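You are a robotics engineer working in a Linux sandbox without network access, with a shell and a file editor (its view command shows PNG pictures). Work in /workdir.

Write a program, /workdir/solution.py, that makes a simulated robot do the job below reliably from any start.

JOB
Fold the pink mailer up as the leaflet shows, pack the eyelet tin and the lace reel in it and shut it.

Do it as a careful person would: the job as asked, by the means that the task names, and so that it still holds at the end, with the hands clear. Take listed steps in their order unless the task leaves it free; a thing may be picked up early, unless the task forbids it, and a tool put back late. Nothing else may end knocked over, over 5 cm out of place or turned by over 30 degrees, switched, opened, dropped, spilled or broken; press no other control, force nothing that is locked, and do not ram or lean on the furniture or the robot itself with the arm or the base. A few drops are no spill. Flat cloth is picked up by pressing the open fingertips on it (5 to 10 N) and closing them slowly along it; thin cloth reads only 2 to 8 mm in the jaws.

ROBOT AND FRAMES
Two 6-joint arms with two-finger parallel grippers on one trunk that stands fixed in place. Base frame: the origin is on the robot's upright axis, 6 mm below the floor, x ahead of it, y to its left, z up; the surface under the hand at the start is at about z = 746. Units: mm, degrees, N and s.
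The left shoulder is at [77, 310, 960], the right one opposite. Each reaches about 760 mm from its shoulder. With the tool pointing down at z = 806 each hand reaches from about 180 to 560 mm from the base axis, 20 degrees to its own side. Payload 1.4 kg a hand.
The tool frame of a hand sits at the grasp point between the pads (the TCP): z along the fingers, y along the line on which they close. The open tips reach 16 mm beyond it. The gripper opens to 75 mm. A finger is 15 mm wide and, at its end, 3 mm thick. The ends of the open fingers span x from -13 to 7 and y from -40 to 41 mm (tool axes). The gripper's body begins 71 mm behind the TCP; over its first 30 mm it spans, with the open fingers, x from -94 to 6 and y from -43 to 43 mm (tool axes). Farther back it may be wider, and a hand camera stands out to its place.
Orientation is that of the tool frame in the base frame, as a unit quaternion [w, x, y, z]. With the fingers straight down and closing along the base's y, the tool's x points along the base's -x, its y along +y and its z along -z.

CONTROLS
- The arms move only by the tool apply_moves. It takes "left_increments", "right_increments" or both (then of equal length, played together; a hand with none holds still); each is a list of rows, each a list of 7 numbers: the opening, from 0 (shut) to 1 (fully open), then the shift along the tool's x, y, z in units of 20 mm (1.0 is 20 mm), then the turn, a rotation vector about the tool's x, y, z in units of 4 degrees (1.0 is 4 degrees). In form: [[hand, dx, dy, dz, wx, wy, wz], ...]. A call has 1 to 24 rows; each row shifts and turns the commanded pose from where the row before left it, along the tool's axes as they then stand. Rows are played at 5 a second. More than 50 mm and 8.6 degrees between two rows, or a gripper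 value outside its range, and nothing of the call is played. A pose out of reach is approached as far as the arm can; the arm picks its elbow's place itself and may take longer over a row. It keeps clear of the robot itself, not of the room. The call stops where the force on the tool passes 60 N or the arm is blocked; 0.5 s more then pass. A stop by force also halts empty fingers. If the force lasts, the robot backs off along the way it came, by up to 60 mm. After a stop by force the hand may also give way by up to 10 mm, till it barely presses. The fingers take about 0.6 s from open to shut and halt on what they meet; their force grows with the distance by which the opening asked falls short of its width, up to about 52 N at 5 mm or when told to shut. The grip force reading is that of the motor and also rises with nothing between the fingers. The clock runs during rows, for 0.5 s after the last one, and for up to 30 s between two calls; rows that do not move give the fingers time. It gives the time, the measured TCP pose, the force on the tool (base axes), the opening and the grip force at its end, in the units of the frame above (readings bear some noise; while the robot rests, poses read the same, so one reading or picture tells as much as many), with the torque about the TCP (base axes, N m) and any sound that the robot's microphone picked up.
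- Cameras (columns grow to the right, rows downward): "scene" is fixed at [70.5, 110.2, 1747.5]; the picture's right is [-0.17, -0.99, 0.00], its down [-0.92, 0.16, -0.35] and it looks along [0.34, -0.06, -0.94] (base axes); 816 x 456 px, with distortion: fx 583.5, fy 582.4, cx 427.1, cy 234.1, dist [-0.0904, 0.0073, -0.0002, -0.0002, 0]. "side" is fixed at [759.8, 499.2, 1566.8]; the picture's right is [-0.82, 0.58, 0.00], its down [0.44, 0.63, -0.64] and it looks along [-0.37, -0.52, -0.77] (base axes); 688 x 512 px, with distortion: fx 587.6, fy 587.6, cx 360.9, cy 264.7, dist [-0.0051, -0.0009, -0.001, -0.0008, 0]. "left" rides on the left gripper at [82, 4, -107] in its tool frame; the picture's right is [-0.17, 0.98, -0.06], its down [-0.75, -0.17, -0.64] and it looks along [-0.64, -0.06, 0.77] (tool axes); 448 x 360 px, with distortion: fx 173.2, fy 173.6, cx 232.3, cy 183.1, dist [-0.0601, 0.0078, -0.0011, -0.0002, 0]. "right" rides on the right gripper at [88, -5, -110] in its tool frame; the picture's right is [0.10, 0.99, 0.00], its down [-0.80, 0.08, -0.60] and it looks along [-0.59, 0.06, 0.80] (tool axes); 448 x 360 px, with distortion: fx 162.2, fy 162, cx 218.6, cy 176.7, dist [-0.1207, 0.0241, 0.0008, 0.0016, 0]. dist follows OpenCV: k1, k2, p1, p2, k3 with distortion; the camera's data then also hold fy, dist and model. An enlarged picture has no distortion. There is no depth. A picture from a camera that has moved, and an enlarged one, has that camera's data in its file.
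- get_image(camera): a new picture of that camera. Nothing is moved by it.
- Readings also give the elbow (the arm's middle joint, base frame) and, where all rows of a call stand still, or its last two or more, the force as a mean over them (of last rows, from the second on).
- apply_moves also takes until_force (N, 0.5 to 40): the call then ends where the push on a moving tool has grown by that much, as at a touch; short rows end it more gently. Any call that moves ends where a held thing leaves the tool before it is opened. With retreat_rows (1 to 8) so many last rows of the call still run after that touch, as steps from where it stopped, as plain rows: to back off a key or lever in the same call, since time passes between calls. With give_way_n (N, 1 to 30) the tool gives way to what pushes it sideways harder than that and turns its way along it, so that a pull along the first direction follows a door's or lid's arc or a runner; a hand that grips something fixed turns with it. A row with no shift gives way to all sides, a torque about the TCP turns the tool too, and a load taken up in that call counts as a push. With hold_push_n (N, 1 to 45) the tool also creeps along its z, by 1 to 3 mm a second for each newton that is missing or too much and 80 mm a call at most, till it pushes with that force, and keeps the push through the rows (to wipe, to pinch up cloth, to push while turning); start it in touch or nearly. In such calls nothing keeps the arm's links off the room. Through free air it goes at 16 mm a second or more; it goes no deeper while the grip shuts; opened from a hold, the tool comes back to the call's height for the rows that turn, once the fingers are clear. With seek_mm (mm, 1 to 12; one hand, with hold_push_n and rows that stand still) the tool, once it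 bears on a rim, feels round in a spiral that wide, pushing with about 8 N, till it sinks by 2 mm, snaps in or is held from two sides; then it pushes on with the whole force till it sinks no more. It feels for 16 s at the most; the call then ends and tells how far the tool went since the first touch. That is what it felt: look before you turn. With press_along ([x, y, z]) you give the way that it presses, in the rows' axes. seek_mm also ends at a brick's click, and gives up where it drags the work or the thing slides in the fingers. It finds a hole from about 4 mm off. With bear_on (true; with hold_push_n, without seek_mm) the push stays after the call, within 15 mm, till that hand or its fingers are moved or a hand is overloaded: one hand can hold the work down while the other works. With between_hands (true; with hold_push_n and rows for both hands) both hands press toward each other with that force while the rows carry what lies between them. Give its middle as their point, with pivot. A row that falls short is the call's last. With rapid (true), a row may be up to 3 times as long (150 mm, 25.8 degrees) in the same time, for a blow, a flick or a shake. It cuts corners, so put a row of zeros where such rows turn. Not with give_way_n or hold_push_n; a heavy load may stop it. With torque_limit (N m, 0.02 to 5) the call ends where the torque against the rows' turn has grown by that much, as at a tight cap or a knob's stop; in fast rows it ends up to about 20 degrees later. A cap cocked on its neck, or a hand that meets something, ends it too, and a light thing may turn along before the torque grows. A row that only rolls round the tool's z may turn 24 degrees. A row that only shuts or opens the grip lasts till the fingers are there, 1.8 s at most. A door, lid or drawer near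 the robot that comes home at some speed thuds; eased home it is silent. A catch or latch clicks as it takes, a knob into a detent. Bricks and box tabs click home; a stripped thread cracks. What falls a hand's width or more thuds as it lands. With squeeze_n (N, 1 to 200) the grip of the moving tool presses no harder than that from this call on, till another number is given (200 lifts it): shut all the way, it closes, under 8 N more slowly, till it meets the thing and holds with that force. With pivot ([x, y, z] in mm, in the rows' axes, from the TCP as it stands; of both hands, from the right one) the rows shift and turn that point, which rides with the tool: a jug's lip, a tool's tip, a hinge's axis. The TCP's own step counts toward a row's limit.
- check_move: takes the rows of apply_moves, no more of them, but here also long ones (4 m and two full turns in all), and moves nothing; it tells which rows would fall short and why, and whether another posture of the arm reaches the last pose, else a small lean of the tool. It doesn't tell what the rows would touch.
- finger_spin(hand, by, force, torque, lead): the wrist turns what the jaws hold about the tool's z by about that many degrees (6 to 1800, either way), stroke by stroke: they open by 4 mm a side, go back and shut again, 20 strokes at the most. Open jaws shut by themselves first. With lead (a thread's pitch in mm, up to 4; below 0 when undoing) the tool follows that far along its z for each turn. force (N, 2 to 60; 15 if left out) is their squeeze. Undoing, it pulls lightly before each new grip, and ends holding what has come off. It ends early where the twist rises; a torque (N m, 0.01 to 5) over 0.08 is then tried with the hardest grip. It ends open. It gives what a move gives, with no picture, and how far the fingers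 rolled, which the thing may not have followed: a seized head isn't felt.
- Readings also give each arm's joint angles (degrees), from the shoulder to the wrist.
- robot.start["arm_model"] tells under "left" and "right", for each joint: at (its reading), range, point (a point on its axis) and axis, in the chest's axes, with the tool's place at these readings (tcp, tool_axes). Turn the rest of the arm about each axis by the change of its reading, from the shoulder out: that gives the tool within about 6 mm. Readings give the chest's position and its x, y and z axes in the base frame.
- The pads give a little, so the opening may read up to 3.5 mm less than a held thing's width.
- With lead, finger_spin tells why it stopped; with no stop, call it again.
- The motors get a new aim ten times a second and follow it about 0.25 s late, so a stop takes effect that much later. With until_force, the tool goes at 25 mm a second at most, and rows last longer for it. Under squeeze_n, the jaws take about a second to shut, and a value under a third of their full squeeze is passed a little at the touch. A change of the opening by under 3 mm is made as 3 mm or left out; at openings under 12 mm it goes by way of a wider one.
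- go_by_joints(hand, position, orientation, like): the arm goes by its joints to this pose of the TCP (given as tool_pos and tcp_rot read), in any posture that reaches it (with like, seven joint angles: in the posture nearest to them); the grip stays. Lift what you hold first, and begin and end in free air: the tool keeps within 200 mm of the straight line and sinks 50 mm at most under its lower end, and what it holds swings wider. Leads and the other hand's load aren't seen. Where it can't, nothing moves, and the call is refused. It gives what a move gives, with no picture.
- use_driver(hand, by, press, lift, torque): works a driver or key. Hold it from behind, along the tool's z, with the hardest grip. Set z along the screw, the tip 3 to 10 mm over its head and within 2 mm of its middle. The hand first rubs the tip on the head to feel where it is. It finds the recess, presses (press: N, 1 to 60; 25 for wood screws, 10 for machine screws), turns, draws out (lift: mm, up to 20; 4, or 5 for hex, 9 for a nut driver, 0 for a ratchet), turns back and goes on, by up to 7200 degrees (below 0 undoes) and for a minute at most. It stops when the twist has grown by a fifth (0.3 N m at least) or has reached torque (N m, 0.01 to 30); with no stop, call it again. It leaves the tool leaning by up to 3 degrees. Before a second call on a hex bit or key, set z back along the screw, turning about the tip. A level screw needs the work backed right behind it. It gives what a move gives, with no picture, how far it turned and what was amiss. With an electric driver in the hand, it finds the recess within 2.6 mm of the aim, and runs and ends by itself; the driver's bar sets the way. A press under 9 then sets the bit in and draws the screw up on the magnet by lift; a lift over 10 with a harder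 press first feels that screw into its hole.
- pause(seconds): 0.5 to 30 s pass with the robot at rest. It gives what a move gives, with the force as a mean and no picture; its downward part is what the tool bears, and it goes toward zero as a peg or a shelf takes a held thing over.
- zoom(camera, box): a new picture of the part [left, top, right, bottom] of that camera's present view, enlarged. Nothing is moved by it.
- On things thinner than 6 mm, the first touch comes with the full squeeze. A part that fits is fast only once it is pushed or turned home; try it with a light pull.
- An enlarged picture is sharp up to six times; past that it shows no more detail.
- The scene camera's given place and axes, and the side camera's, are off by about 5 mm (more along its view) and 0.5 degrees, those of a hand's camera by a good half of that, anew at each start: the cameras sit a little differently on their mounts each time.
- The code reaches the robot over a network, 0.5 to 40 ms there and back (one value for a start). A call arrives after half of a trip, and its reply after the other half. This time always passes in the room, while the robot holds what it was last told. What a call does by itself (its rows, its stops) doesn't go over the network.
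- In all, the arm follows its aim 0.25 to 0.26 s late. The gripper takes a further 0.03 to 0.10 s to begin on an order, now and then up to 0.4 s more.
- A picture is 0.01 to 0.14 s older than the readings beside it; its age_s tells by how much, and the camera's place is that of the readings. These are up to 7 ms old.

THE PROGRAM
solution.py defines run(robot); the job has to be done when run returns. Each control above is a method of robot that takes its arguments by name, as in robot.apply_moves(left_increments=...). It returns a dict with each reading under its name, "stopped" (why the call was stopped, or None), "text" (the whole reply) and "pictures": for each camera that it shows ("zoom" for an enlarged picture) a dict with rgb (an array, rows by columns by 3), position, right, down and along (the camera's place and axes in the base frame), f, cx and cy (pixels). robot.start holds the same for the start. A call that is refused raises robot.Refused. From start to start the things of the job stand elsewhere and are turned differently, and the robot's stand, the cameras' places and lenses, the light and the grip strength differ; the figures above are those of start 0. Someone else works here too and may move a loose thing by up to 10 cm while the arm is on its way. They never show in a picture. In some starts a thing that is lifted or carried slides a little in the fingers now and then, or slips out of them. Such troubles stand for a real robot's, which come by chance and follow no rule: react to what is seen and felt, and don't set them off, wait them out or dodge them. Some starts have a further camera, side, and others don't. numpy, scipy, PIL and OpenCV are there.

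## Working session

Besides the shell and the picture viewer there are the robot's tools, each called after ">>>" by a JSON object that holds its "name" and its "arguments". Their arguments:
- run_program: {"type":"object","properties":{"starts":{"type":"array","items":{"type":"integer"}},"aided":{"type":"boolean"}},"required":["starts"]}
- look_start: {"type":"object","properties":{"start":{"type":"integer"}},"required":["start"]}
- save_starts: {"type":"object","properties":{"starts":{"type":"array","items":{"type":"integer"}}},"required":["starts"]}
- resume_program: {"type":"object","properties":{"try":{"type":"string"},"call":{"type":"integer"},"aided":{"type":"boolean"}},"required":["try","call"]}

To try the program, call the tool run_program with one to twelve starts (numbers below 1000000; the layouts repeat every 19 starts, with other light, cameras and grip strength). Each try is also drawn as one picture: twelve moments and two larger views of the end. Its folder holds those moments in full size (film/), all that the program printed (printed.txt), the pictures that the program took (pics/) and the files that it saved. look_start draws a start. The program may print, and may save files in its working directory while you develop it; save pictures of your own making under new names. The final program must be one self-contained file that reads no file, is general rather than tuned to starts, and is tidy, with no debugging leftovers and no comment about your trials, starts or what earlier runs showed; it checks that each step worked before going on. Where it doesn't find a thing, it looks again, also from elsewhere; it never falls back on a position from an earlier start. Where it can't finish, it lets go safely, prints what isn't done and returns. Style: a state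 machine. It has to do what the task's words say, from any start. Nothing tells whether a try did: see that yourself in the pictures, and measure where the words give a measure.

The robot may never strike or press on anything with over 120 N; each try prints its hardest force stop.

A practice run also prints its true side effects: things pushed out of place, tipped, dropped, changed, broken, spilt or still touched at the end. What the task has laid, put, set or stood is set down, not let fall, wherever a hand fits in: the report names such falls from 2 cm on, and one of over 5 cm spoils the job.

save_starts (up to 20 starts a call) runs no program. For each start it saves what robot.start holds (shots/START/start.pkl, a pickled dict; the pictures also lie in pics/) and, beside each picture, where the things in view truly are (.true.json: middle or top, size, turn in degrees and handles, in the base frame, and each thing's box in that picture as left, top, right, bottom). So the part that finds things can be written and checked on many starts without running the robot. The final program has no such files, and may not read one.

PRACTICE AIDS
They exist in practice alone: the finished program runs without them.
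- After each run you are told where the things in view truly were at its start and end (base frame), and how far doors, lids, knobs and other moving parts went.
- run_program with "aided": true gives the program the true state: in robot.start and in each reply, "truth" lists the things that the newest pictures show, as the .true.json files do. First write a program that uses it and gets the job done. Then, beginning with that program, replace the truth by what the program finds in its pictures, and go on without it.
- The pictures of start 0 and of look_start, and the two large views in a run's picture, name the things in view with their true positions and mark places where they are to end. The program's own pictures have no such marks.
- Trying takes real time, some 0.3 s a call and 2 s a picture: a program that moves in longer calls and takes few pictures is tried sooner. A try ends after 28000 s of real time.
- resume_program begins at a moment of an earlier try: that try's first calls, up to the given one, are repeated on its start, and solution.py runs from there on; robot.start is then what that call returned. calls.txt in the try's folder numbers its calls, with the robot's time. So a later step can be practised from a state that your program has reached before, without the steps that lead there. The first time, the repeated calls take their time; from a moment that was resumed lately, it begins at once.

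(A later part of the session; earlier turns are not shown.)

```bash
cd /workdir && ls src && wc -l src/*.py && cat runs/149_start291/printed.txt | tail -30; ls runs/149_start291
```

```text
a_kin.py
b_card.py
c_see.py
c_tfit.py
c_utable.py
d_arm.py
e_cal.py
g_job.py
h_fold.py
i_room.py
j_lid.py
z_run.py
   139 src/a_kin.py
    64 src/b_card.py
   142 src/c_see.py
   152 src/c_tfit.py
   114 src/c_utable.py
   236 src/d_arm.py
    80 src/e_cal.py
   168 src/g_job.py
   570 src/h_fold.py
   460 src/i_room.py
   165 src/j_lid.py
   175 src/z_run.py
  2465 total
left: ['make out how the mailer lies'] 
calls.txt
film
film.png
log.txt
look_058.pkl
look_064.pkl
look_070.pkl
look_076.pkl
look_087.pkl
mark_000.pkl
mark_058.pkl
mark_064.pkl
mark_070.pkl
mark_076.pkl
mark_087.pkl
pics
printed.txt
solution.py
```

```bash
cd /workdir && cat src/c_tfit.py
```

```text
# ---------------------------------------------------------------- seeing how the mailer is folded

CUT_POINTS, CUT_NORMALS, CUT_PANELS = blank_rim(1.2)
SLAB_CORNERS = np.vstack(SLABS)
SLAB_PANELS = np.repeat(range(len(SLABS)), [len(slab) for slab in SLABS])
SLAB_ENDS = np.cumsum([len(slab) for slab in SLABS])[:-1]
CREASE_RANGE = {'base': (-2, 90), 'back': (-3, 93), 'lid': (-12, 95), 'outer': (-3, 92), 'top': (-5, 99)}
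CREASE_RANGES = np.array([CREASE_RANGE.get(name.split()[-1], (-16, 150)) for name in PANELS])


def placed_panels(pose, angles):
    poses = panel_poses(angles)
    return pose @ np.array([poses[name] for name in PANELS])


def on_panels(poses, points):
    return np.einsum('nij,nj->ni', poses[:, :3, :3], points) + poses[:, :3, 3]


def hidden(points, eye, poses):
    """Which points have a panel between them and the eye."""
    eyes = np.einsum('pi,pij->pj', eye - poses[:, :3, 3], poses[:, :3, :3])[:, None]
    rays = (points - eye) @ poses[:, :3, :3]
    share = -eyes[..., 2] / (rays[..., 2] + 1e-9)
    panels = sample(BLANK_PANELS, np.round(BLANK_PLAN.cells(eyes + share[..., None] * rays)))
    return ((panels == np.arange(1, len(poses) + 1)[:, None]) & (share > 0) & (share < 0.996)).any(0)


class Evidence:
    """What a view tells of the mailer: where it shows pink card and, from above, the card's fluted cut edges."""

    def __init__(self, view, middle, from_above):
        self.view, self.edges = view, None
        around = Plan(middle[:2] - 260, middle[:2] + 260, 8).pixels(view, middle[2])
        around, (red, green, blue) = around[view.holds(around)], cv2.split(view.rgb)
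        grey_red, grey_blue = (np.minimum(green * np.percentile(sample((band + 1) / (green + 1), around), share), 255)
                               for band, share in ((red, 30), (blue, 60)))
        redness = np.log((red + 20) / (grey_red + 20)) + 0.42 * np.log(np.maximum(262 - 1.025 * grey_red, 7) / (262 - red))
        brownness = np.log((grey_blue + 20) / (blue + 20))
        pinkness, light = redness - 4 * np.maximum(brownness - 0.025, 0) - 0.17, green / np.median(sample(green, around))
        shadow_tint = np.clip(pinkness, 0, 0.45 * np.maximum(0.7 - light, 0))
        telling = np.clip(4 * light - 1.2, 0.1, 1) * ~binary_fill_holes(pinkness > 0)
        self.card = np.clip((pinkness - shadow_tint) / 0.08, -telling, 1)
        self.worth = (1 if from_above else 0.4) * (np.linalg.norm(view.pose[:3, 3] - middle) / view.focal[0]) ** 2
        if from_above:
            self.edges = np.clip(np.sqrt(abs(cv2.cornerMinEigenVal(np.log(green + 25), 5))) / 0.1 - 0.25, -1, 1)

    def discount(self, table, arms):
        """Lets pink on the table's clutter count for nothing, and all that the robot's body and arms hide."""
        view, (others, body, hiding) = self.view, np.zeros((3, *self.card.shape), 'f4')
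        pixels = view.pixels(np.insert(TABLE_PLAN.xy[table.from_clutter < -4], 2, table.height, 1))
        others[tuple(pixels[view.holds(pixels), ::-1].astype(int).T)] = 1
        edge = TABLE_PLAN.xy[table.from_edge > 0][:, 0].min()
        before_table = np.insert(vec((edge, 600), (edge, -600), (0, -600), (0, 600)), 2, table.height, 1)
        cv2.fillConvexPoly(body, view.pixels(before_table).astype('i4'), 1)
        for arm in arms:
            for middle, radius in zip(*arm.balls(arm.joints()[0])):
                size = radius * view.focal[0] / np.linalg.norm(middle - view.pose[:3, 3])
                cv2.circle(hiding, view.pixels(middle).astype(int).tolist(), int(size), 1, -1)
        self.card = np.clip(self.card, body - 1, 1 - cv2.dilate(others, disc(2))) * (1 - hiding)
        self.edges *= 1 - hiding

    def outline(self, poses):
        mask = np.zeros(self.card.shape, 'u1')
        pixels = np.clip(self.view.pixels(on_panels(poses[SLAB_PANELS], SLAB_CORNERS)), -2e3, 2e3)
        for corners in np.split(np.round(16 * pixels).astype('i4'), SLAB_ENDS):
            cv2.fillConvexPoly(mask, cv2.convexHull(corners), 1, shift=4)
        return mask

    def fill(self, poses):
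        """How surely there is card all over the outline of these panels, from -1 to 1."""
        return cv2.mean(self.card, self.outline(poses) * (self.card != 0))[0]

    def score(self, poses):
        """How well the view bears these poses of the panels out, in square millimetres of card."""
        mask = self.outline(poses)
        score = self.worth * cv2.mean(self.card, mask)[0] * cv2.countNonZero(mask)
        if self.edges is not None:
            eye, points = self.view.pose[:3, 3], on_panels(poses[CUT_PANELS], CUT_POINTS)
            facing = ((on_panels(poses[CUT_PANELS], CUT_POINTS + CUT_NORMALS) - points) * unit(eye - points)).sum(1)
            points, facing = points[facing > 0], facing[facing > 0]
            pixels = self.view.pixels(points)
            seen = self.view.holds(pixels) & ~hidden(points, eye, poses)
            pixels, facing = pixels[seen], facing[seen]
            crowd = np.maximum(1 - cdist(pixels, pixels) / 6, 0).sum(1)
            score += 50 * sample(self.edges, pixels) @ (facing / crowd) if seen.any() else 0
        return score


def climb(score, start, spread, rounds):
    """Seeks the highest score near a start: tries points round it, and draws their spread after the best ones."""
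    chance, best = np.random.default_rng(0), (score(start), start)
    mean, shape = start, np.diag(spread ** 2)
    for _ in range(rounds):
        steps = chance.multivariate_normal(0 * start, shape, 10)
        tried = sorted(((score(x), x) for x in mean + np.vstack([steps, -steps])), key=lambda pair: -pair[0])
        steps = np.array([x for _, x in tried[:5]]) - mean
        mean, shape = mean + steps.mean(0), 0.72 * shape + 0.04 * steps.T @ steps
        best = max(best, tried[0], key=lambda pair: pair[0])
    return best[1]


def fit_mailer(evidence, pose, guesses, moved):
    """The mailer's pose and crease angles that match the views best, from guesses at the angles.

    The moved creases may be at any angle.
    """
    names = list(PANELS)
    priors = np.array([[0, 0, 0, *map(guess.get, names)] for guess in guesses])
    middle = on_panels(placed_panels(pose, guesses[0])[SLAB_PANELS], SLAB_CORNERS).mean(0)
    cost = vec(0, 0, 0, *(0.3 if name in moved else 6 for name in names))
    base, back, *free = [3 + names.index(name) for name in ('base', 'back', *moved)]

    def shape(x):
        return frame(origin=(*x[:2], 0)) @ about(middle, x[2] * EZ) @ pose, dict(zip(names, x[3:]))

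    def score(x):
        poses = placed_panels(*shape(x))
        overbent = abs(x[3:] - np.clip(x[3:], *CREASE_RANGES.T)).sum() + max(x[base] - x[back] - 3, 0)
        return sum(view.score(poses) for view in evidence) - cost @ np.minimum(abs(x - priors).min(0), 40) - 500 * overbent

    def scan(x, axes, *ranges):
        steps = [np.eye(len(x))[axes].T @ step for step in itertools.product(*ranges)]
        return max([x] + [x + step for step in steps], key=score)

    def refine(x, axes, spread, rounds):
        basis = np.eye(len(x))[axes]
        spreads = spread * np.r_[1, 1, 0.7, [1.5] * (len(axes) - 3)]
        return x + climb(lambda step: score(x + step @ basis), 0 * spreads, spreads, rounds) @ basis

    def locate(prior, yaw, tipped):
        x = np.r_[0, 0, yaw, tipped, prior[4:]]
        for step in (64, 32, 32, 16, 16, 8, 4):
            x = scan(x, [0, 1, 2], (-step, 0, step), (-step, 0, step), (-step / 2, 0, step / 2))
        return x

    starts = [(priors[0], yaw, 0) for yaw in (-60, 60)]
    for prior in np.unique(priors, axis=0):
        starts += [(prior, 0, share * prior[back]) for share in ((0, 0.5, 1) if 10 < prior[back] < 70 else (0,))]
    x = max(itertools.starmap(locate, starts), key=score)
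    for spread in (4, 2):
        for axis in free:
            x = scan(x, [axis], np.arange(-12, 150, 4) - x[axis])
        for pair in itertools.combinations(free, 2) if spread > 2 else ():
            x = scan(x, list(pair), *(np.arange(0, 121, 12) - x[axis] for axis in pair))
        x = scan(x, [base], vec(0, x[back] * (x[back] < 70)) - x[base])
        x = refine(x, sorted({0, 1, 2, back, *free, *[base] * int(x[base] > 5)}), spread, 12)
        for axis in range(4, len(x)):
            x = scan(x, [axis], spread * vec(-7, -5, -3, -2, -1, 1, 2, 3, 5, 7))
    return shape(refine(x, [0, 1, 2] + free, 0.7, 6))
```

```bash
cd /workdir && cat src/g_job.py
```

```text
# ---------------------------------------------------------------- what the job knows

BLANK_BOX = np.array([(x, y, 0) for x in (-135, 285) for y in (-230, 230)], float)
BLANK_DOTS = np.argwhere(BLANK_PANELS[::24, ::24]) * 24
DOT_PANELS = np.r_[CUT_PANELS[::3], BLANK_PANELS[tuple(BLANK_DOTS.T)] - 1]
DOT_POINTS = np.vstack([CUT_POINTS[::3], BLANK_PLAN.xy[tuple(BLANK_DOTS.T)] @ np.eye(2, 3)])
GOOD_MATCH, FAIR_MATCH, FAINT_MATCH = 0.65, 0.5, 0.33


class Job:
    """The robot, and what it knows of the mailer, the table and the things to pack."""

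    def __init__(self, robot):
        self.robot, self.body = robot, Body(robot)
        self.left, self.right = self.body.left, self.body.right
        self.scene_fix = np.eye(4)
        self.overview = self.mailer = self.table = self.calibrated_at = self.held = None
        self.angles, self.seen = dict.fromkeys(PANELS, 0.0), dict.fromkeys(PANELS, 0.0)
        self.things, self.missed_at = dict.fromkeys(MARKINGS), np.zeros(3)
        self.packed, self.moved_aside, self.clicked = {}, set(), set()
        self.tries, self.failures, self.match = Counter(), 0, 1

    def other(self, arm):
        return self.body.arms[OTHER[arm.hand]]

    def set_mailer(self, pose):
        self.mailer = self.left.work = self.right.work = pose

    def card(self):
        """Points all over the mailer as it stands."""
        return on_panels(placed_panels(self.mailer, self.angles)[DOT_PANELS], DOT_POINTS)

    def loose_things(self):
        return {name: thing for name, thing in self.things.items() if thing and name not in self.packed}

    def place_of(self, name):
        if not self.things[name]:
            raise Trouble(f'the {name} is not in sight')
        return self.things[name].place

    def scene(self, points=None):
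        """A new view of the scene camera, enlarged round the points if some are given."""
        if points is None:
            picture = self.robot.get_image(camera='scene')['pictures']['scene']
        else:
            picture = self.robot.zoom(camera='scene', box=self.overview.box_round(points))['pictures']['zoom']
        return View(picture, self.scene_fix @ camera_pose(picture))

    def hand_view(self, arm):
        return View(self.robot.get_image(camera=arm.hand)['pictures'][arm.hand], arm.pose() @ arm.mount)

    def stand_back(self, *arms):
        """Queues the way to where a hand is clear of the mailer and its camera watches it."""
        x, y, z = self.mailer[:3, 3]
        for arm in arms:
            arm.work = frame(origin=(np.clip(x, 300, 400), np.clip(y, -80, 80), z))
            arm.to((30, 230 * arm.sign, 130), across(arm, 0, 50), TIP, pace=40, swing=8)
            arm.work = self.mailer

    def see_mailer(self, moved, *arms):
        """Gives the mailer's pose, its crease angles and their match by new views, and the one from above."""
        above = self.scene(apply(self.mailer, np.vstack([BLANK_BOX, (50, 0, 230)])))
        evidence = [Evidence(view, self.mailer[:3, 3], view is above) for view in (above, *map(self.hand_view, arms))]
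        evidence[0].discount(self.table, self.body.arms.values())
        pose, angles = fit_mailer(evidence, self.mailer, [self.angles, self.seen], moved)
        return pose, angles, np.mean([view.fill(placed_panels(pose, angles)) for view in evidence]), above

    def glance(self, holder):
        """Looks where the mailer has got to while a hand holds its back wall."""
        pose, angles, *_ = self.see_mailer(['back'], self.other(holder))
        if np.linalg.norm(pose[:3, 3] - self.mailer[:3, 3]) > 40:
            raise Trouble('the mailer has slid away')
        self.set_mailer(pose)
        self.angles.update(back=angles['back'], lid=angles['lid'])

    def look(self, moved=()):
        """Takes the hands clear and looks at the mailer and the things. A thing that is hidden keeps its place."""
        self.stand_back(self.left, self.right)
        self.body.play()
        pose, self.seen, self.match, above = self.see_mailer(moved, self.left, self.right)
        self.angles = dict(self.seen)
        self.set_mailer(pose)
        for name, thing in self.loose_things().items():
            if not self.spot(name, above, thing.place, 170) and self.in_sight(above, thing.place):
                self.things[name] = None

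    def in_sight(self, view, place):
        """Tells whether a view shows a thing at this place, with no hand and no lid before it."""
        lid = self.card()[self.card()[:, 2] > self.table.height + 70]
        balls = [(lid, np.full(len(lid), -20))] + [arm.balls(arm.joints()[0]) for arm in (self.left, self.right)]
        ray = unit(view.pose[:3, 3] - place)
        return (view.holds(view.pixels(place + oval(45, 45)[0])).all()
                and all((np.linalg.norm(np.cross(middles - place, ray), axis=1) > radii + 40).all() for middles, radii in balls))

    def spot(self, name, view, *near):
        """Looks for a thing in a view, and notes where it is. Tells whether it was found."""
        thing = find_thing(view, self.table, name, *near)
        expected = near and np.linalg.norm(thing.place - near[0]) < 15
        if thing.match < (FAIR_MATCH if expected else GOOD_MATCH) or near and not self.in_sight(view, thing.place):
            return False
        self.things[name] = thing
        x, y, _ = apply(inverse(self.mailer), thing.place)
        if abs(x) < 35 and abs(y) < 55 and min(self.angles[hand + ' outer'] for hand in HANDS) > 80:
            self.packed[name] = y
        return True


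def sight_blank(job, rough):
    """The flat blank's pose as the scene camera sees it."""
    view = job.scene(apply(rough, BLANK_BOX))
    told, view.pose = view.pose, inverse(rough) @ view.pose
    if not sight_flat_blank(view, (16, 8, 5, 3, 2)):
        raise Trouble('the flat mailer is not where it was seen')
    return told @ inverse(view.pose)


def calibrate(job, rough):
    """Calibrates the scene camera and both arms on the flat blank."""
    park(job.body, job.left, job.right)
    seen = sight_blank(job, rough)
    blank = frame(turn(turn_of(seen[:3, :3]) * EZ), (*seen[:2, 3], (rough if job.table else seen)[2, 3]))
    fix = blank @ inverse(seen)
    job.scene_fix, job.overview.pose = fix @ job.scene_fix, fix @ job.overview.pose
    for arm in (job.left, job.right):
        model = calibrate_arm(job.body, arm, blank)
        if abs(apply(sight_blank(job, blank), BLANK_BOX) - apply(blank, BLANK_BOX))[:, :2].max() > 3:
            raise Trouble('the flat mailer was moved')
        arm.errors, arm.stand, arm.mount = model
        job.body.forget_moves()
    job.calibrated_at = blank[:3, 3]
    return blank


def survey(job):
    """Finds the flat blank, calibrates on it, and maps the table."""
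    park(job.body, job.left, job.right)
    job.overview = job.scene()
    rough, score = find_flat_blank(job.overview, vec(400, 0), TABLE_HEIGHT)
    if score < 12:
        raise Trouble('the flat mailer is not in sight')
    blank = calibrate(job, rough)
    job.overview = job.scene()
    job.table = Table(job.overview, blank)
    job.set_mailer(blank)
    for name in job.things:
        if job.spot(name, job.overview):
            job.table.free(job.things[name].place)


def seek_things(job):
    """Looks for missing things with the arms out of the way, then enlarged, then from the hands."""
    def views():
        park(job.body, job.left, job.right)
        yield job.scene()
        for x, y in itertools.product((330, 580), (0, 280, -280)):
            if job.overview.holds(job.overview.pixels((x, y, job.table.height))):
                yield job.scene(vec(x, y, job.table.height) + 180 * vec((1, 1, 0), (1, -1, 0), (-1, 1, 0), (-1, -1, 0)))
        for arm in (job.left, job.right):
            for x, y in ((300, 400), (430, 380), (430, 230)):
                arm.to((x, y * arm.sign, job.table.height + 130), DOWN, TIP, 74, pace=40)
                job.body.play()
                yield job.hand_view(arm)

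    for view in views():
        if all([job.things[name] or job.spot(name, view) for name in job.things]):
            return
```

```bash
cd /workdir && cat runs/149_start291/log.txt | cut -c1-250 | tail -40; cat tools/ev.py; cat src/z_run.py
```

```text
MARK 0 find the blank t=0
fit left [22.7  1.1  0.8  3.9  2.9 25.7  1.4] [-2.1  1.3 -0.6 -1.  -2.1  0.5]
fit left [20.9  0.5  1.9  1.6  1.3  1.1] [-1.7  1.2 -0.6 -0.5 -1.9  1.4]
fit left [ 0.8  2.2 14.6  3.8  1.4  3.1  1.1  2.1 50.1  2.4  0.7] [-0.8 -2.4  2.3 -0.4 -1.   1.7]
fit left [ 0.7  1.  14.4  2.4  0.7  3.6  0.9  2.4  1.9  1.2] [-0.7 -1.6  1.9 -0.3 -1.2  2.3]
fit left [0.6 0.6 2.3 1.  4.2 1.  2.1 1.8 0.9] [-0.6 -1.2  2.  -0.9 -1.2  2.5]
fit right [0.8 1.  0.4 0.6 1.  0.5 0.5 0.9 0.6 0.6 1.1] [-0.  -0.3  0.5 -1.8  0.3 -1.3]
W [ -0.3 -11.7  -5.7] [427.5 133.7 736.3] 13
  see 58 (427,133,14) lfe=42 lo=26 lt=26 TRUE lfe=-0 lo=-0 MATCH 0.29
  thing 58 reel 0.91 [537. 378.] -1
  thing 58  tin 0.80 [596.  -1.] 23
MARK 58 make out how the mailer lies t=58
  see 64 (427,133,14) base=-0 front=0 back=-0 lid=0.0 lo=36 lt=18 ro=0 TRUE lfe=-0 lo=-0 MATCH 0.33
MARK 64 make out how the mailer lies t=63
  see 70 (428,134,13) base=-0 front=-1 back=0 lid=-0.6 lo=-3 ro=0 TRUE lfe=-0 MATCH 0.55
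MARK 70 make out how the mailer lies t=72
  see 76 (428,134,13) base=1 front=-4 back=1 lid=-0.6 lo=-3 ro=0 TRUE lfe=-0 MATCH 0.70
MARK 76 move the eyelet tin aside t=80
  choose set_aside left h4 l45 w41 a20 to [630. 320.] -1 m=10 0s
  thing 79  tin 0.44 [593.   3.] 22 err [-3.  3.]
  see 87 (428,134,14) lo=25 lt=32 TRUE lfe=-0 lo=-0 MATCH 0.30
  thing 87  tin 0.80 [637. 320.] 5
Not done: make out how the mailer lies, fold a first ear, fold the left back ear, fold the right back ear, raise the back wall, lift the front wall, steady the back wall, stand the front wall up, fold the right front ear, fold the left front ear, rai
MARK 87 end t=106
exec(open('/workdir/tools/looks.py').read())
import multiprocessing as mp, os
cv2.setNumThreads(1)
def evid(d): 
    T=pickle.load(open(sorted(glob.glob(os.path.dirname(d['f'])+'/mark_*.pkl'))[-1],'rb'))['table']; c=Table.__new__(Table); c.height=T[0]; c.from_clutter,c.from_edge=(distance_from(cv2.imdecode(t,0)) for t in T[1:])
    m=d['mailer'][:3,3]; E=[Evidence(d['V'][0],m,True)]+[Evidence(v,m,False) for v in d['V'][1:]]
    mk=[f for f in sorted(glob.glob(os.path.dirname(d['f'])+'/mark_*.pkl')) if f[-7:]>=d['f'][-7:]]; A=[]
    for h,a in pickle.load(open(mk[0],'rb'))['arms'].items() if mk else ():
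        A.append(Arm.__new__(Arm)); A[-1].__dict__.update(a)
        if len(E)==2 and h=='right': A[-1].read=d['pose']@about(vec(49,-75,0),16*EZ)@P(on_back_ear(A[-1],89),across(A[-1],51),PINCH)
    E[0].discount(c,A); return E
def spoil(d,f):
    if os.environ.get('SPOIL'):
        r=np.random.default_rng(int(f[-7:-4])); a=r.uniform(0,360); d['mailer']=frame(origin=(100*cos(a),100*sin(a),0))@d['mailer']@frame(turn(r.uniform(-30,30)*EZ))
def one(f):
    d=load(f); t=time.time(); spoil(d,f); E=evid(d); pose,ang=fit_mailer(E,d['mailer'],[d['angles'],d.get('seen',d['angles'])],d['moved']); e=inverse(d['pose'])@pose; p=inverse(d['pose'])@d['mailer']
    for h in HANDS:
        for a in (ang,d['true']):
            if h+' top' in d['true'] and h+' inner' in d['true']: a[h+' inner']+=a[h+' top']; a[h+' top']=0
    if np.hypot(*e[:2,3])<2 and abs(e[1,0])<.02 and all(abs(ang[k]-a)<5 for k,a in d['true'].items()): return
    return '%s prior %s err %s %.1f | %s | %.1fs'%(f[5:-4].replace('start','').replace('look_',''),p[:2,3].round(),e[:2,3],turn_of(e[:3,:3])[2],' '.join('%s%s %.0f/%.0f'%('*'*(k in d['moved']),''.join(w[0] for w in k.split()) if ' ' in k else k,ang[k],a) for k,a in d['true'].items() if abs(ang[k]-a)>3.5),time.time()-t)
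def draw(d,pose,ang):
    ims=[]
    for E in evid(d):
        im=E.view.rgb.clip(0,255).astype('u1').copy(); im=cv2.resize(im,None,fx=2,fy=2); P=placed_panels(pose,ang); pts=[]
        for T,(*_,o) in zip(P,PANELS.values()): px=E.view.pixels(apply(T,o))*2+.5; pts.append(px); cv2.polylines(im,[np.round(px*16).astype('i4')],True,(0,255,0),1,cv2.LINE_AA,4)
        c=np.vstack(pts); lo=np.maximum(c.min(0)-40,0).astype(int); hi=(c.max(0)+40).astype(int); ev=np.dstack([E.card*127+128,E.card*127+128 if E.edges is None else E.edges*200+55,E.card*127+128]); ev=cv2.resize(ev,None,fx=2,fy=2)
        ims+=[im[lo[1]:hi[1],lo[0]:hi[0]],ev[lo[1]:hi[1],lo[0]:hi[0]]]
    return ims[::2]+ims[1::2]
if __name__=='__main__':
    if sys.argv[1]=='show':
        d=load(sys.argv[2]); pose,ang=fit_mailer(evid(d),d['mailer'],[d['angles'],d.get('seen',d['angles'])],d['moved']); print(short(ang)); print(short(d['true'])); show(draw(d,pose,ang),3,450)
    else:
        for l in mp.Pool(2).imap(one,sys.argv[1:]):
            if l: print(l)


# ---------------------------------------------------------------- the state machine

# What a state does, how to tell that it is done, the creases that it moves, how often it is tried,
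# for how many states from this one on the mailer's place is chosen, whether the work can go on without it,
# and what is rehearsed in place of its act.
State = namedtuple('State', 'act done moves tries plans optional stand_in', defaults=((), 4, 1, False, None))


def at_least(**least):
    return lambda job: all(job.angles[name] >= angle for name, angle in least.items())


def either(*tests):
    return lambda job: any(test(job) for test in tests)


def side_states(hand):
    """The states that fold one side of the mailer, with the hand of that side."""
    def by_hand(act):
        return lambda job: act(job, job.body.arms[hand])

    def folded(panel, angle, or_else):
        return either(at_least(**{f'{hand} {panel}': angle}), or_else), [f'{hand} {panel}']

    def creased(job):
        return job.angles[wall[1]] + job.angles[wall[2]] >= (25 if job.angles[wall[0]] >= 35 else 75)

    def seated(job):
        return hand in job.clicked and job.tries[f'press the {hand} tab home'] > 0

    wall = [f'{hand} {panel}' for panel in ('outer', 'top', 'inner')]
    locked = at_least(**{wall[0]: 82})
    return {
        'back ear': State(by_hand(fold_back_ear), *folded('back ear', 75, at_least(back=20)), 6, 3),
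        'front ear': State(by_hand(fold_front_ear), *folded('front ear', 62, creased)),
        'outer wall': State(by_hand(lift_side_wall), either(creased, locked), wall),
        'inner wall': State(by_hand(lock_side_wall), locked, wall + ['back'], 5),
        'tab': State(by_hand(press_tab_home), seated, ['back'], 1, optional=True),
        'wing': State(by_hand(fold_wing), *folded('wing', 80, at_least(flap=25))),
    }


def packing(name):
    return State(lambda job: pack(job, name), lambda job: name in job.packed, tries=7, stand_in=reach_into_tray)


SHUT = either(at_least(lid=74, flap=72), at_least(lid=85))
LEFT, RIGHT = side_states('left'), side_states('right')
STATES = {
    'find the blank': State(survey, lambda job: job.mailer is not None, plans=0),
    'make out how the mailer lies': State(lambda job: job.body.pause(2), lambda job: job.match > GOOD_MATCH,
                                          ['base', 'front', 'back', 'lid', 'left outer', 'right outer'], 3, 0),
    'fold a first ear': State(fold_first_ear, either(LEFT['back ear'].done, RIGHT['back ear'].done),
                              ['left back ear', 'right back ear'], 8),
    'fold the left back ear': LEFT['back ear'],
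    'fold the right back ear': RIGHT['back ear'],
    'set the base down': State(set_base_down, lambda job: job.angles['base'] < 10, ['base'], 6, 0),
    'raise the back wall': State(raise_back_wall, either(at_least(back=30), at_least(front=65)), ['back'], 6),
    'lift the front wall': State(raise_front_wall, at_least(front=25), ['base', 'front', 'back']),
    'steady the back wall': State(raise_back_wall, either(at_least(back=43), at_least(front=65)), ['back'], 1, optional=True),
    'stand the front wall up': State(fold_front_wall, at_least(front=74), ['front'], plans=9),
    'fold the right front ear': RIGHT['front ear'],
    'fold the left front ear': LEFT['front ear'],
    'raise the left outer wall': LEFT['outer wall'],
    'lock the left inner wall': LEFT['inner wall'],
    'press the left tab home': LEFT['tab'],
    'raise the right outer wall': RIGHT['outer wall'],
    'lock the right inner wall': RIGHT['inner wall'],
    'press the right tab home': RIGHT['tab']._replace(tries=2),
    'press the left tab again': LEFT['tab']._replace(tries=2),
    'pack the eyelet tin': packing('eyelet tin'),
    'pack the lace reel': packing('lace reel'),
    'fold the left wing': LEFT['wing'],
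    'fold the right wing': RIGHT['wing'],
    'stand the lid up': State(open_lid, either(lambda job: job.angles['lid'] < 34, SHUT), ['lid', 'flap'], 6),
    'crease the tuck flap': State(crease_flap, at_least(flap=33), ['flap']),
    'shut the lid': State(tuck_flap, SHUT, ['lid', 'flap'], 5),
    'press the lid home': State(press_lid_home, at_least(lid=90), ['lid'], 1, optional=True),
    'make the lid stay down': State(press_lid_home, at_least(lid=83), ['lid'], 2),
}


def states_left(job):
    return [name for name, state in STATES.items()
            if not (state.done(job) or state.optional and job.tries[name] >= state.tries)]


def unless_done(state):
    return lambda job: state.done(job) or (state.stand_in or state.act)(job)


def preparations(job, state):
    """The names and acts of what has to come before a state: finding things, moving them aside, shifting the mailer."""
    if job.mailer is not None and not all(job.things.values()):
        yield 'look for the things', seek_things
    if not state.plans:
        return
    coming = [STATES[name] for name in states_left(job)[:1 if job.failures else state.plans]]
    rehearsal = Rehearsal(job, *(unless_done(later) for later in coming for _ in range(2) if later.plans))
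    spot, back = job.mailer, inverse(job.mailer)
    if handles(job) and (margin := rehearsal.margin()) < 4 + 3 * job.failures:
        better, better_margin = best_spot(job, rehearsal.margin)
        spot = better if better_margin > margin + 3 else spot
    card = job.card()
    low = card[card[:, 2] < job.table.height + THING_HEIGHT + 6]
    zone = np.vstack([apply(spot @ back, rehearsal.low_points()), *(apply(pose @ back, low) for pose in way_to(job, spot)[0])])
    for name, thing in job.loose_things().items():
        behind_lid = job.angles['back'] < 60 and abs(thing.place[1] - HOME[1]) < 170
        if behind_lid or np.linalg.norm((zone - thing.place)[:, :2], axis=1).min() < THING_RADIUS[name] + 4:
            yield f'move the {name} aside', lambda job, name=name: set_aside(job, name, np.vstack([zone, low]))
    if spot is not job.mailer:
        yield 'shift the mailer', lambda job: shift_mailer(job, spot)
    if job.angles['back'] < 8 and np.linalg.norm(job.mailer[:3, 3] - job.calibrated_at) > 70:
        yield 'calibrate anew', lambda job: calibrate(job, job.mailer)


def let_go(job):
    """Sets a held thing down and draws the open hands back and up, last the one that holds the mailer."""
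    body, mishaps = job.body, contextlib.suppress(Trouble, job.robot.Refused)
    arms = sorted(body.arms.values(), key=lambda arm: (arm.holds(0.8, 5), -arm.force[2]))
    pressing = [arm for arm in arms if arm.grip > 0 and arm.force[2] < -11]
    if job.held:
        with mishaps:
            body.forget_moves()
            put_back(job)
    for arm in arms:
        for _ in range(3):
            with mishaps:
                body.forget_moves()
                arm.to(point=TIP, grip=arm.grip if arm in pressing else 74 if arm.holds(5, 76) else 30, rows=4)
                with mishaps:
                    arm.by(14 * (arm in pressing) * EZ, pace=5)
                    arm.by(-50 * arm.goal[:3, 2] @ arm.work[:3, :3], pace=10)
                with mishaps:
                    arm.by((0, 25 * arm.sign, 70))
                body.play(squeeze_n=200)
                break


def perform(job, name, act, moves):
    """Carries an act out and looks at what came of it."""
    try:
        act(job)
        job.look(moves)
    except (Trouble, job.robot.Refused) as trouble:
        print(f'{name}: {trouble}')
        let_go(job)
        if job.mailer is not None:
            with contextlib.suppress(Trouble, job.robot.Refused):
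                job.look(moves)


def work(job):
    """The machine's state is always the first one that the cameras don't show as done."""
    tries = job.tries
    while (left := states_left(job)) and tries[name := left[0]] < STATES[name].tries:
        state, job.failures = STATES[name], tries[name]
        for step, act in preparations(job, state):
            if tries[name, tries[name], step] < 4:
                tries[name, tries[name], step] += 1
                perform(job, step, act, ())
                break
        else:
            perform(job, name, state.act, state.moves)
            tries[name] += 1
    if left:
        print('Not done: ' + ', '.join(left))
    else:
        print('The mailer is folded, packed and shut.', *(f'Its {hand} tab gave no click.' for hand in set(HANDS) - job.clicked))


def run(robot):
    work(Job(robot))
```

```bash
cd /workdir && python3 tools/ev.py show runs/149_start291/look_058.pkl; cat tools/looks.py; cat tools/ev3.py; cat src/e_cal.py
```

```text
front=-2 flap=2 lfe=42 lo=26 lt=26 rfe=4 rt=2

exec(open('/workdir/tools/env.py').read())
def load(f):
    d=pickle.load(open(f,'rb')); d['f']=f; d['V']=[View(dict(v,rgb=cv2.imdecode(v['rgb'],1)),v['pose']) for v in d['views']]
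    TRUE={'pink mailer '+k.replace('wing','lid wing').replace('outer','outer wall').replace('inner','inner wall').replace('top','wall top').replace('flap','tuck flap')+(' wall' if k in('front','back') else ''):k for k in PANELS}
    d['all']={k:t['now'] for n,t in d['T'].items() if (k:=TRUE.get(n)) and 'now' in t}; return d
def short(a,lim=1.5): return ' '.join('%s=%.0f'%(''.join(w[0] for w in k.split()) if ' ' in k else k,a[k]) for k in PANELS if k in a and abs(a[k])>lim)
"""refit looks that follow a sane look; prints mismatches, old -> new. args: try dirs; env STEP= subsample of good ones"""
exec(open('/workdir/tools/ev.py').read().split("if __name__")[0])
import glob,re
def quality(E,P):
    x=E[0]; m=x.outline(P); pink=(x.card>0).astype('u1'); n,lab=cv2.connectedComponents(pink); own=np.isin(lab,np.unique(lab[(m>0)&(pink>0)]))
    return [np.mean([e.fill(P) for e in E]) if len(E)>2 else .9,(own&(cv2.dilate(m,np.ones((5,5)))==0)).sum()/m.sum()]+[cv2.mean(x.card,x.outline(P))[0] for x in E[1:]]
def two(a):
    f,mk,oldbad=a; d=load(f); seen=d.get('seen') or pickle.load(open(mk,'rb'))['job']['angles']
    t=time.time(); E=evid(d); pose,ang=fit_mailer(E,d['mailer'],[d['angles'],seen],d['moved']); P=placed_panels(pose,ang); e=inverse(d['pose'])@P[0]; t=time.time()-t
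    return f,e[:2,3],np.degrees(np.arctan2(-e[0,1],e[1,1])),quality(E,P),{k:(round(ang[k]),round(a)) for k,a in d['true'].items() if abs(ang[k]-a)>10 and not(85<a<92 and 'ear' in k) and not('wing' in k and a<2) and k.split()[-1] not in('top','inner')},t,oldbad,round(ang['base']),d['T']['pink mailer']['tilt']
jobs=[]; k=0
for r in sys.argv[1:]:
    sane=True
    for l in open(r+'/log.txt'):
        if l.startswith('MARK'): mk='%s/mark_%03d.pkl'%(r,int(l.split()[1]))
        if l.startswith('  see'):
            m=re.search(r'POSE \[ *(\S+) +(\S+) +(\S+)\]',l); bad=bool(m) and (np.hypot(float(m[1]),float(m[2]))>12 or 'base=' not in l and float(m[3])>5); k+=1
            if sane and (bad or 'lid=1' in l or k%int(os.environ.get('STEP',1))==0): jobs.append(('%s/look_%03d.pkl'%(r,int(l.split()[1])),mk,bad))
            sane=not bad
R=mp.Pool(2).map(two,jobs,2); E=np.array([np.hypot(*r[1]) for r in R]); np.set_printoptions(precision=2)
print(len(R),'err pct',np.percentile(E,[50,90,97]),'q',np.percentile([r[3][:3] for r in R if np.hypot(*r[1])<4],[0,5,50,95,100],axis=0).T,'t',np.mean([r[5] for r in R]))
for r in R:
    if np.hypot(*r[1])>3 or abs(r[2])>2 or r[4] or r[6] or r[3][0]<.7 and 1: print(r[0][5:-4].replace('start','').replace('look_',''),'WASBAD'*int(r[6]),r[1].round(),round(r[2]),round(r[3][0],2),r[4],*r[7:] if r[8] else ())


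# ---------------------------------------------------------------- calibration on the flat blank

# Rows: joint offsets, sag, play under weight, play when driven, the arm's stand, the camera's mount.
ERROR_MEANS = np.array([[0] * 6, [0, 0.045, 0.03, 0.3, 0.2, 0], [0] * 6, [-0.15, -0.03, 0, -0.03, -0.04, -0.04],
                        [0] * 6, [0] * 6])
ERROR_SPREADS = np.array([[3] * 6, [0.05, 0.05, 0.05, 0.3, 0.3, 0.3], [0.1, 0.1, 0.1, 0.2, 0.2, 0.2], [0.1] * 6,
                          [0.7, 0.7, 1, 12, 12, 12], [0.3, 0.3, 0.3, 3, 3, 3]])

# Hand postures and fingertip places (x, y to the hand's side, z) from which a hand's camera sights the blank.
SIGHTINGS = [
    (across, 0, 50, (30, 200, 120)), (across, 30, 25, (70, 130, 90)), (across, 45, 0, (50, 70, 100)),
    (across, 20, -15, (0, 40, 70)), (across, 0, 0, (50, 120, 60)), (across, 5, 10, (-10, 170, 70)),
    (along, 45, 0, (0, 110, 70)), (along, 35, 25, (80, 40, 90)), (along, 30, -10, (-20, 10, 60)),
    (along, 0, 0, (-50, 30, 70)), (along, 10, 35, (40, 70, 100)),
]


def sight_from_afar(view, glare):
    """Finds the flat blank in a view whose direction is off by several degrees. In glare, white counts as card too."""
    view.pink += glare * 25 * np.maximum(np.log(40 / (262 - view.rgb[..., 0])), 0)
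    turns = [view.pose @ frame(turn((x, y, z))) for x in range(-12, 13, 3) for y in range(-12, 13, 3) for z in (-4, 0, 4)]
    view.pose = max(turns, key=lambda pose: rim_contrast(view, pose))
    return sight_flat_blank(view, (14, 8, 5, 3, 2))


def fit_arm(arm, blank, mount, sightings):
    """Fits the arm's errors to camera poses that were sighted on the blank. Also gives the misses in millimetres."""
    def model(x):
        x = ERROR_MEANS + x.reshape(6, 6) * ERROR_SPREADS
        return x[:4], blank @ nudge(x[4]) @ inverse(blank), mount @ nudge(x[5])

    def misses(x):
        errors, stand, camera = model(x)
        steps = [inverse(stand @ chain(arm.hand, q + (errors * causes).sum(0))[0]) @ blank @ seen @ inverse(camera)
                 for q, causes, seen in sightings]
        return np.array([np.r_[step[:3, 3], 3 * turn_of(step[:3, :3])] for step in steps])

    fit = least_squares(lambda x: np.r_[misses(x).ravel(), x / 2], np.zeros(36), loss='soft_l1', max_nfev=25)
    return model(fit.x), np.linalg.norm(misses(fit.x)[:, :3], axis=1)


def park(body, *arms):
    for arm in arms:
        arm.work = np.eye(4)
        arm.to((230, 430 * arm.sign, 930), DOWN, TIP, pace=40, swing=8)
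    body.play()


def sighting_poses(arm, blank):
    """The sighting poses that this arm can take, each brought toward the middle of its reach as far as needed."""
    for posture, first, second, (x, y, z) in SIGHTINGS:
        rotation, place = posture(arm, first, second), apply(blank, (x, y * arm.sign, z))
        for share in np.arange(0, 1, 0.1):
            tip = place + share * (vec(370, 130 * arm.sign, place[2]) - place)
            q, room = arm.joints_at(frame(rotation, tip - rotation @ TIP))
            if room > 6 and chest_gap(arm_balls(arm.hand, q)) > 45:
                yield tip, rotation
                break


def calibrate_arm(body, arm, blank):
    shots = []
    for tip, rotation in list(sighting_poses(arm, blank)):
        arm.to(tip, rotation, TIP, grip=0, pace=40, swing=8)
        arm.to()
        body.play()
        picture = body.robot.get_image(camera=arm.hand)['pictures'][arm.hand]
        mount = inverse(arm.read) @ camera_pose(picture)
        shots.append((*arm.joints(), picture, inverse(blank) @ arm.pose() @ arm.mount))
    park(body, arm)
    for glare in (False, True):
        sightings = [(q, causes, view.pose) for q, causes, *shot in shots if sight_from_afar(view := View(*shot), glare)]
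        while len(sightings) >= 6:
            model, misses = fit_arm(arm, blank, mount, sightings)
            if np.median(misses) < 2 and misses.max() < 6:
                return model
            del sightings[misses.argmax()]
    raise Trouble(f'the {arm.hand} camera does not find the blank where it lay')
```

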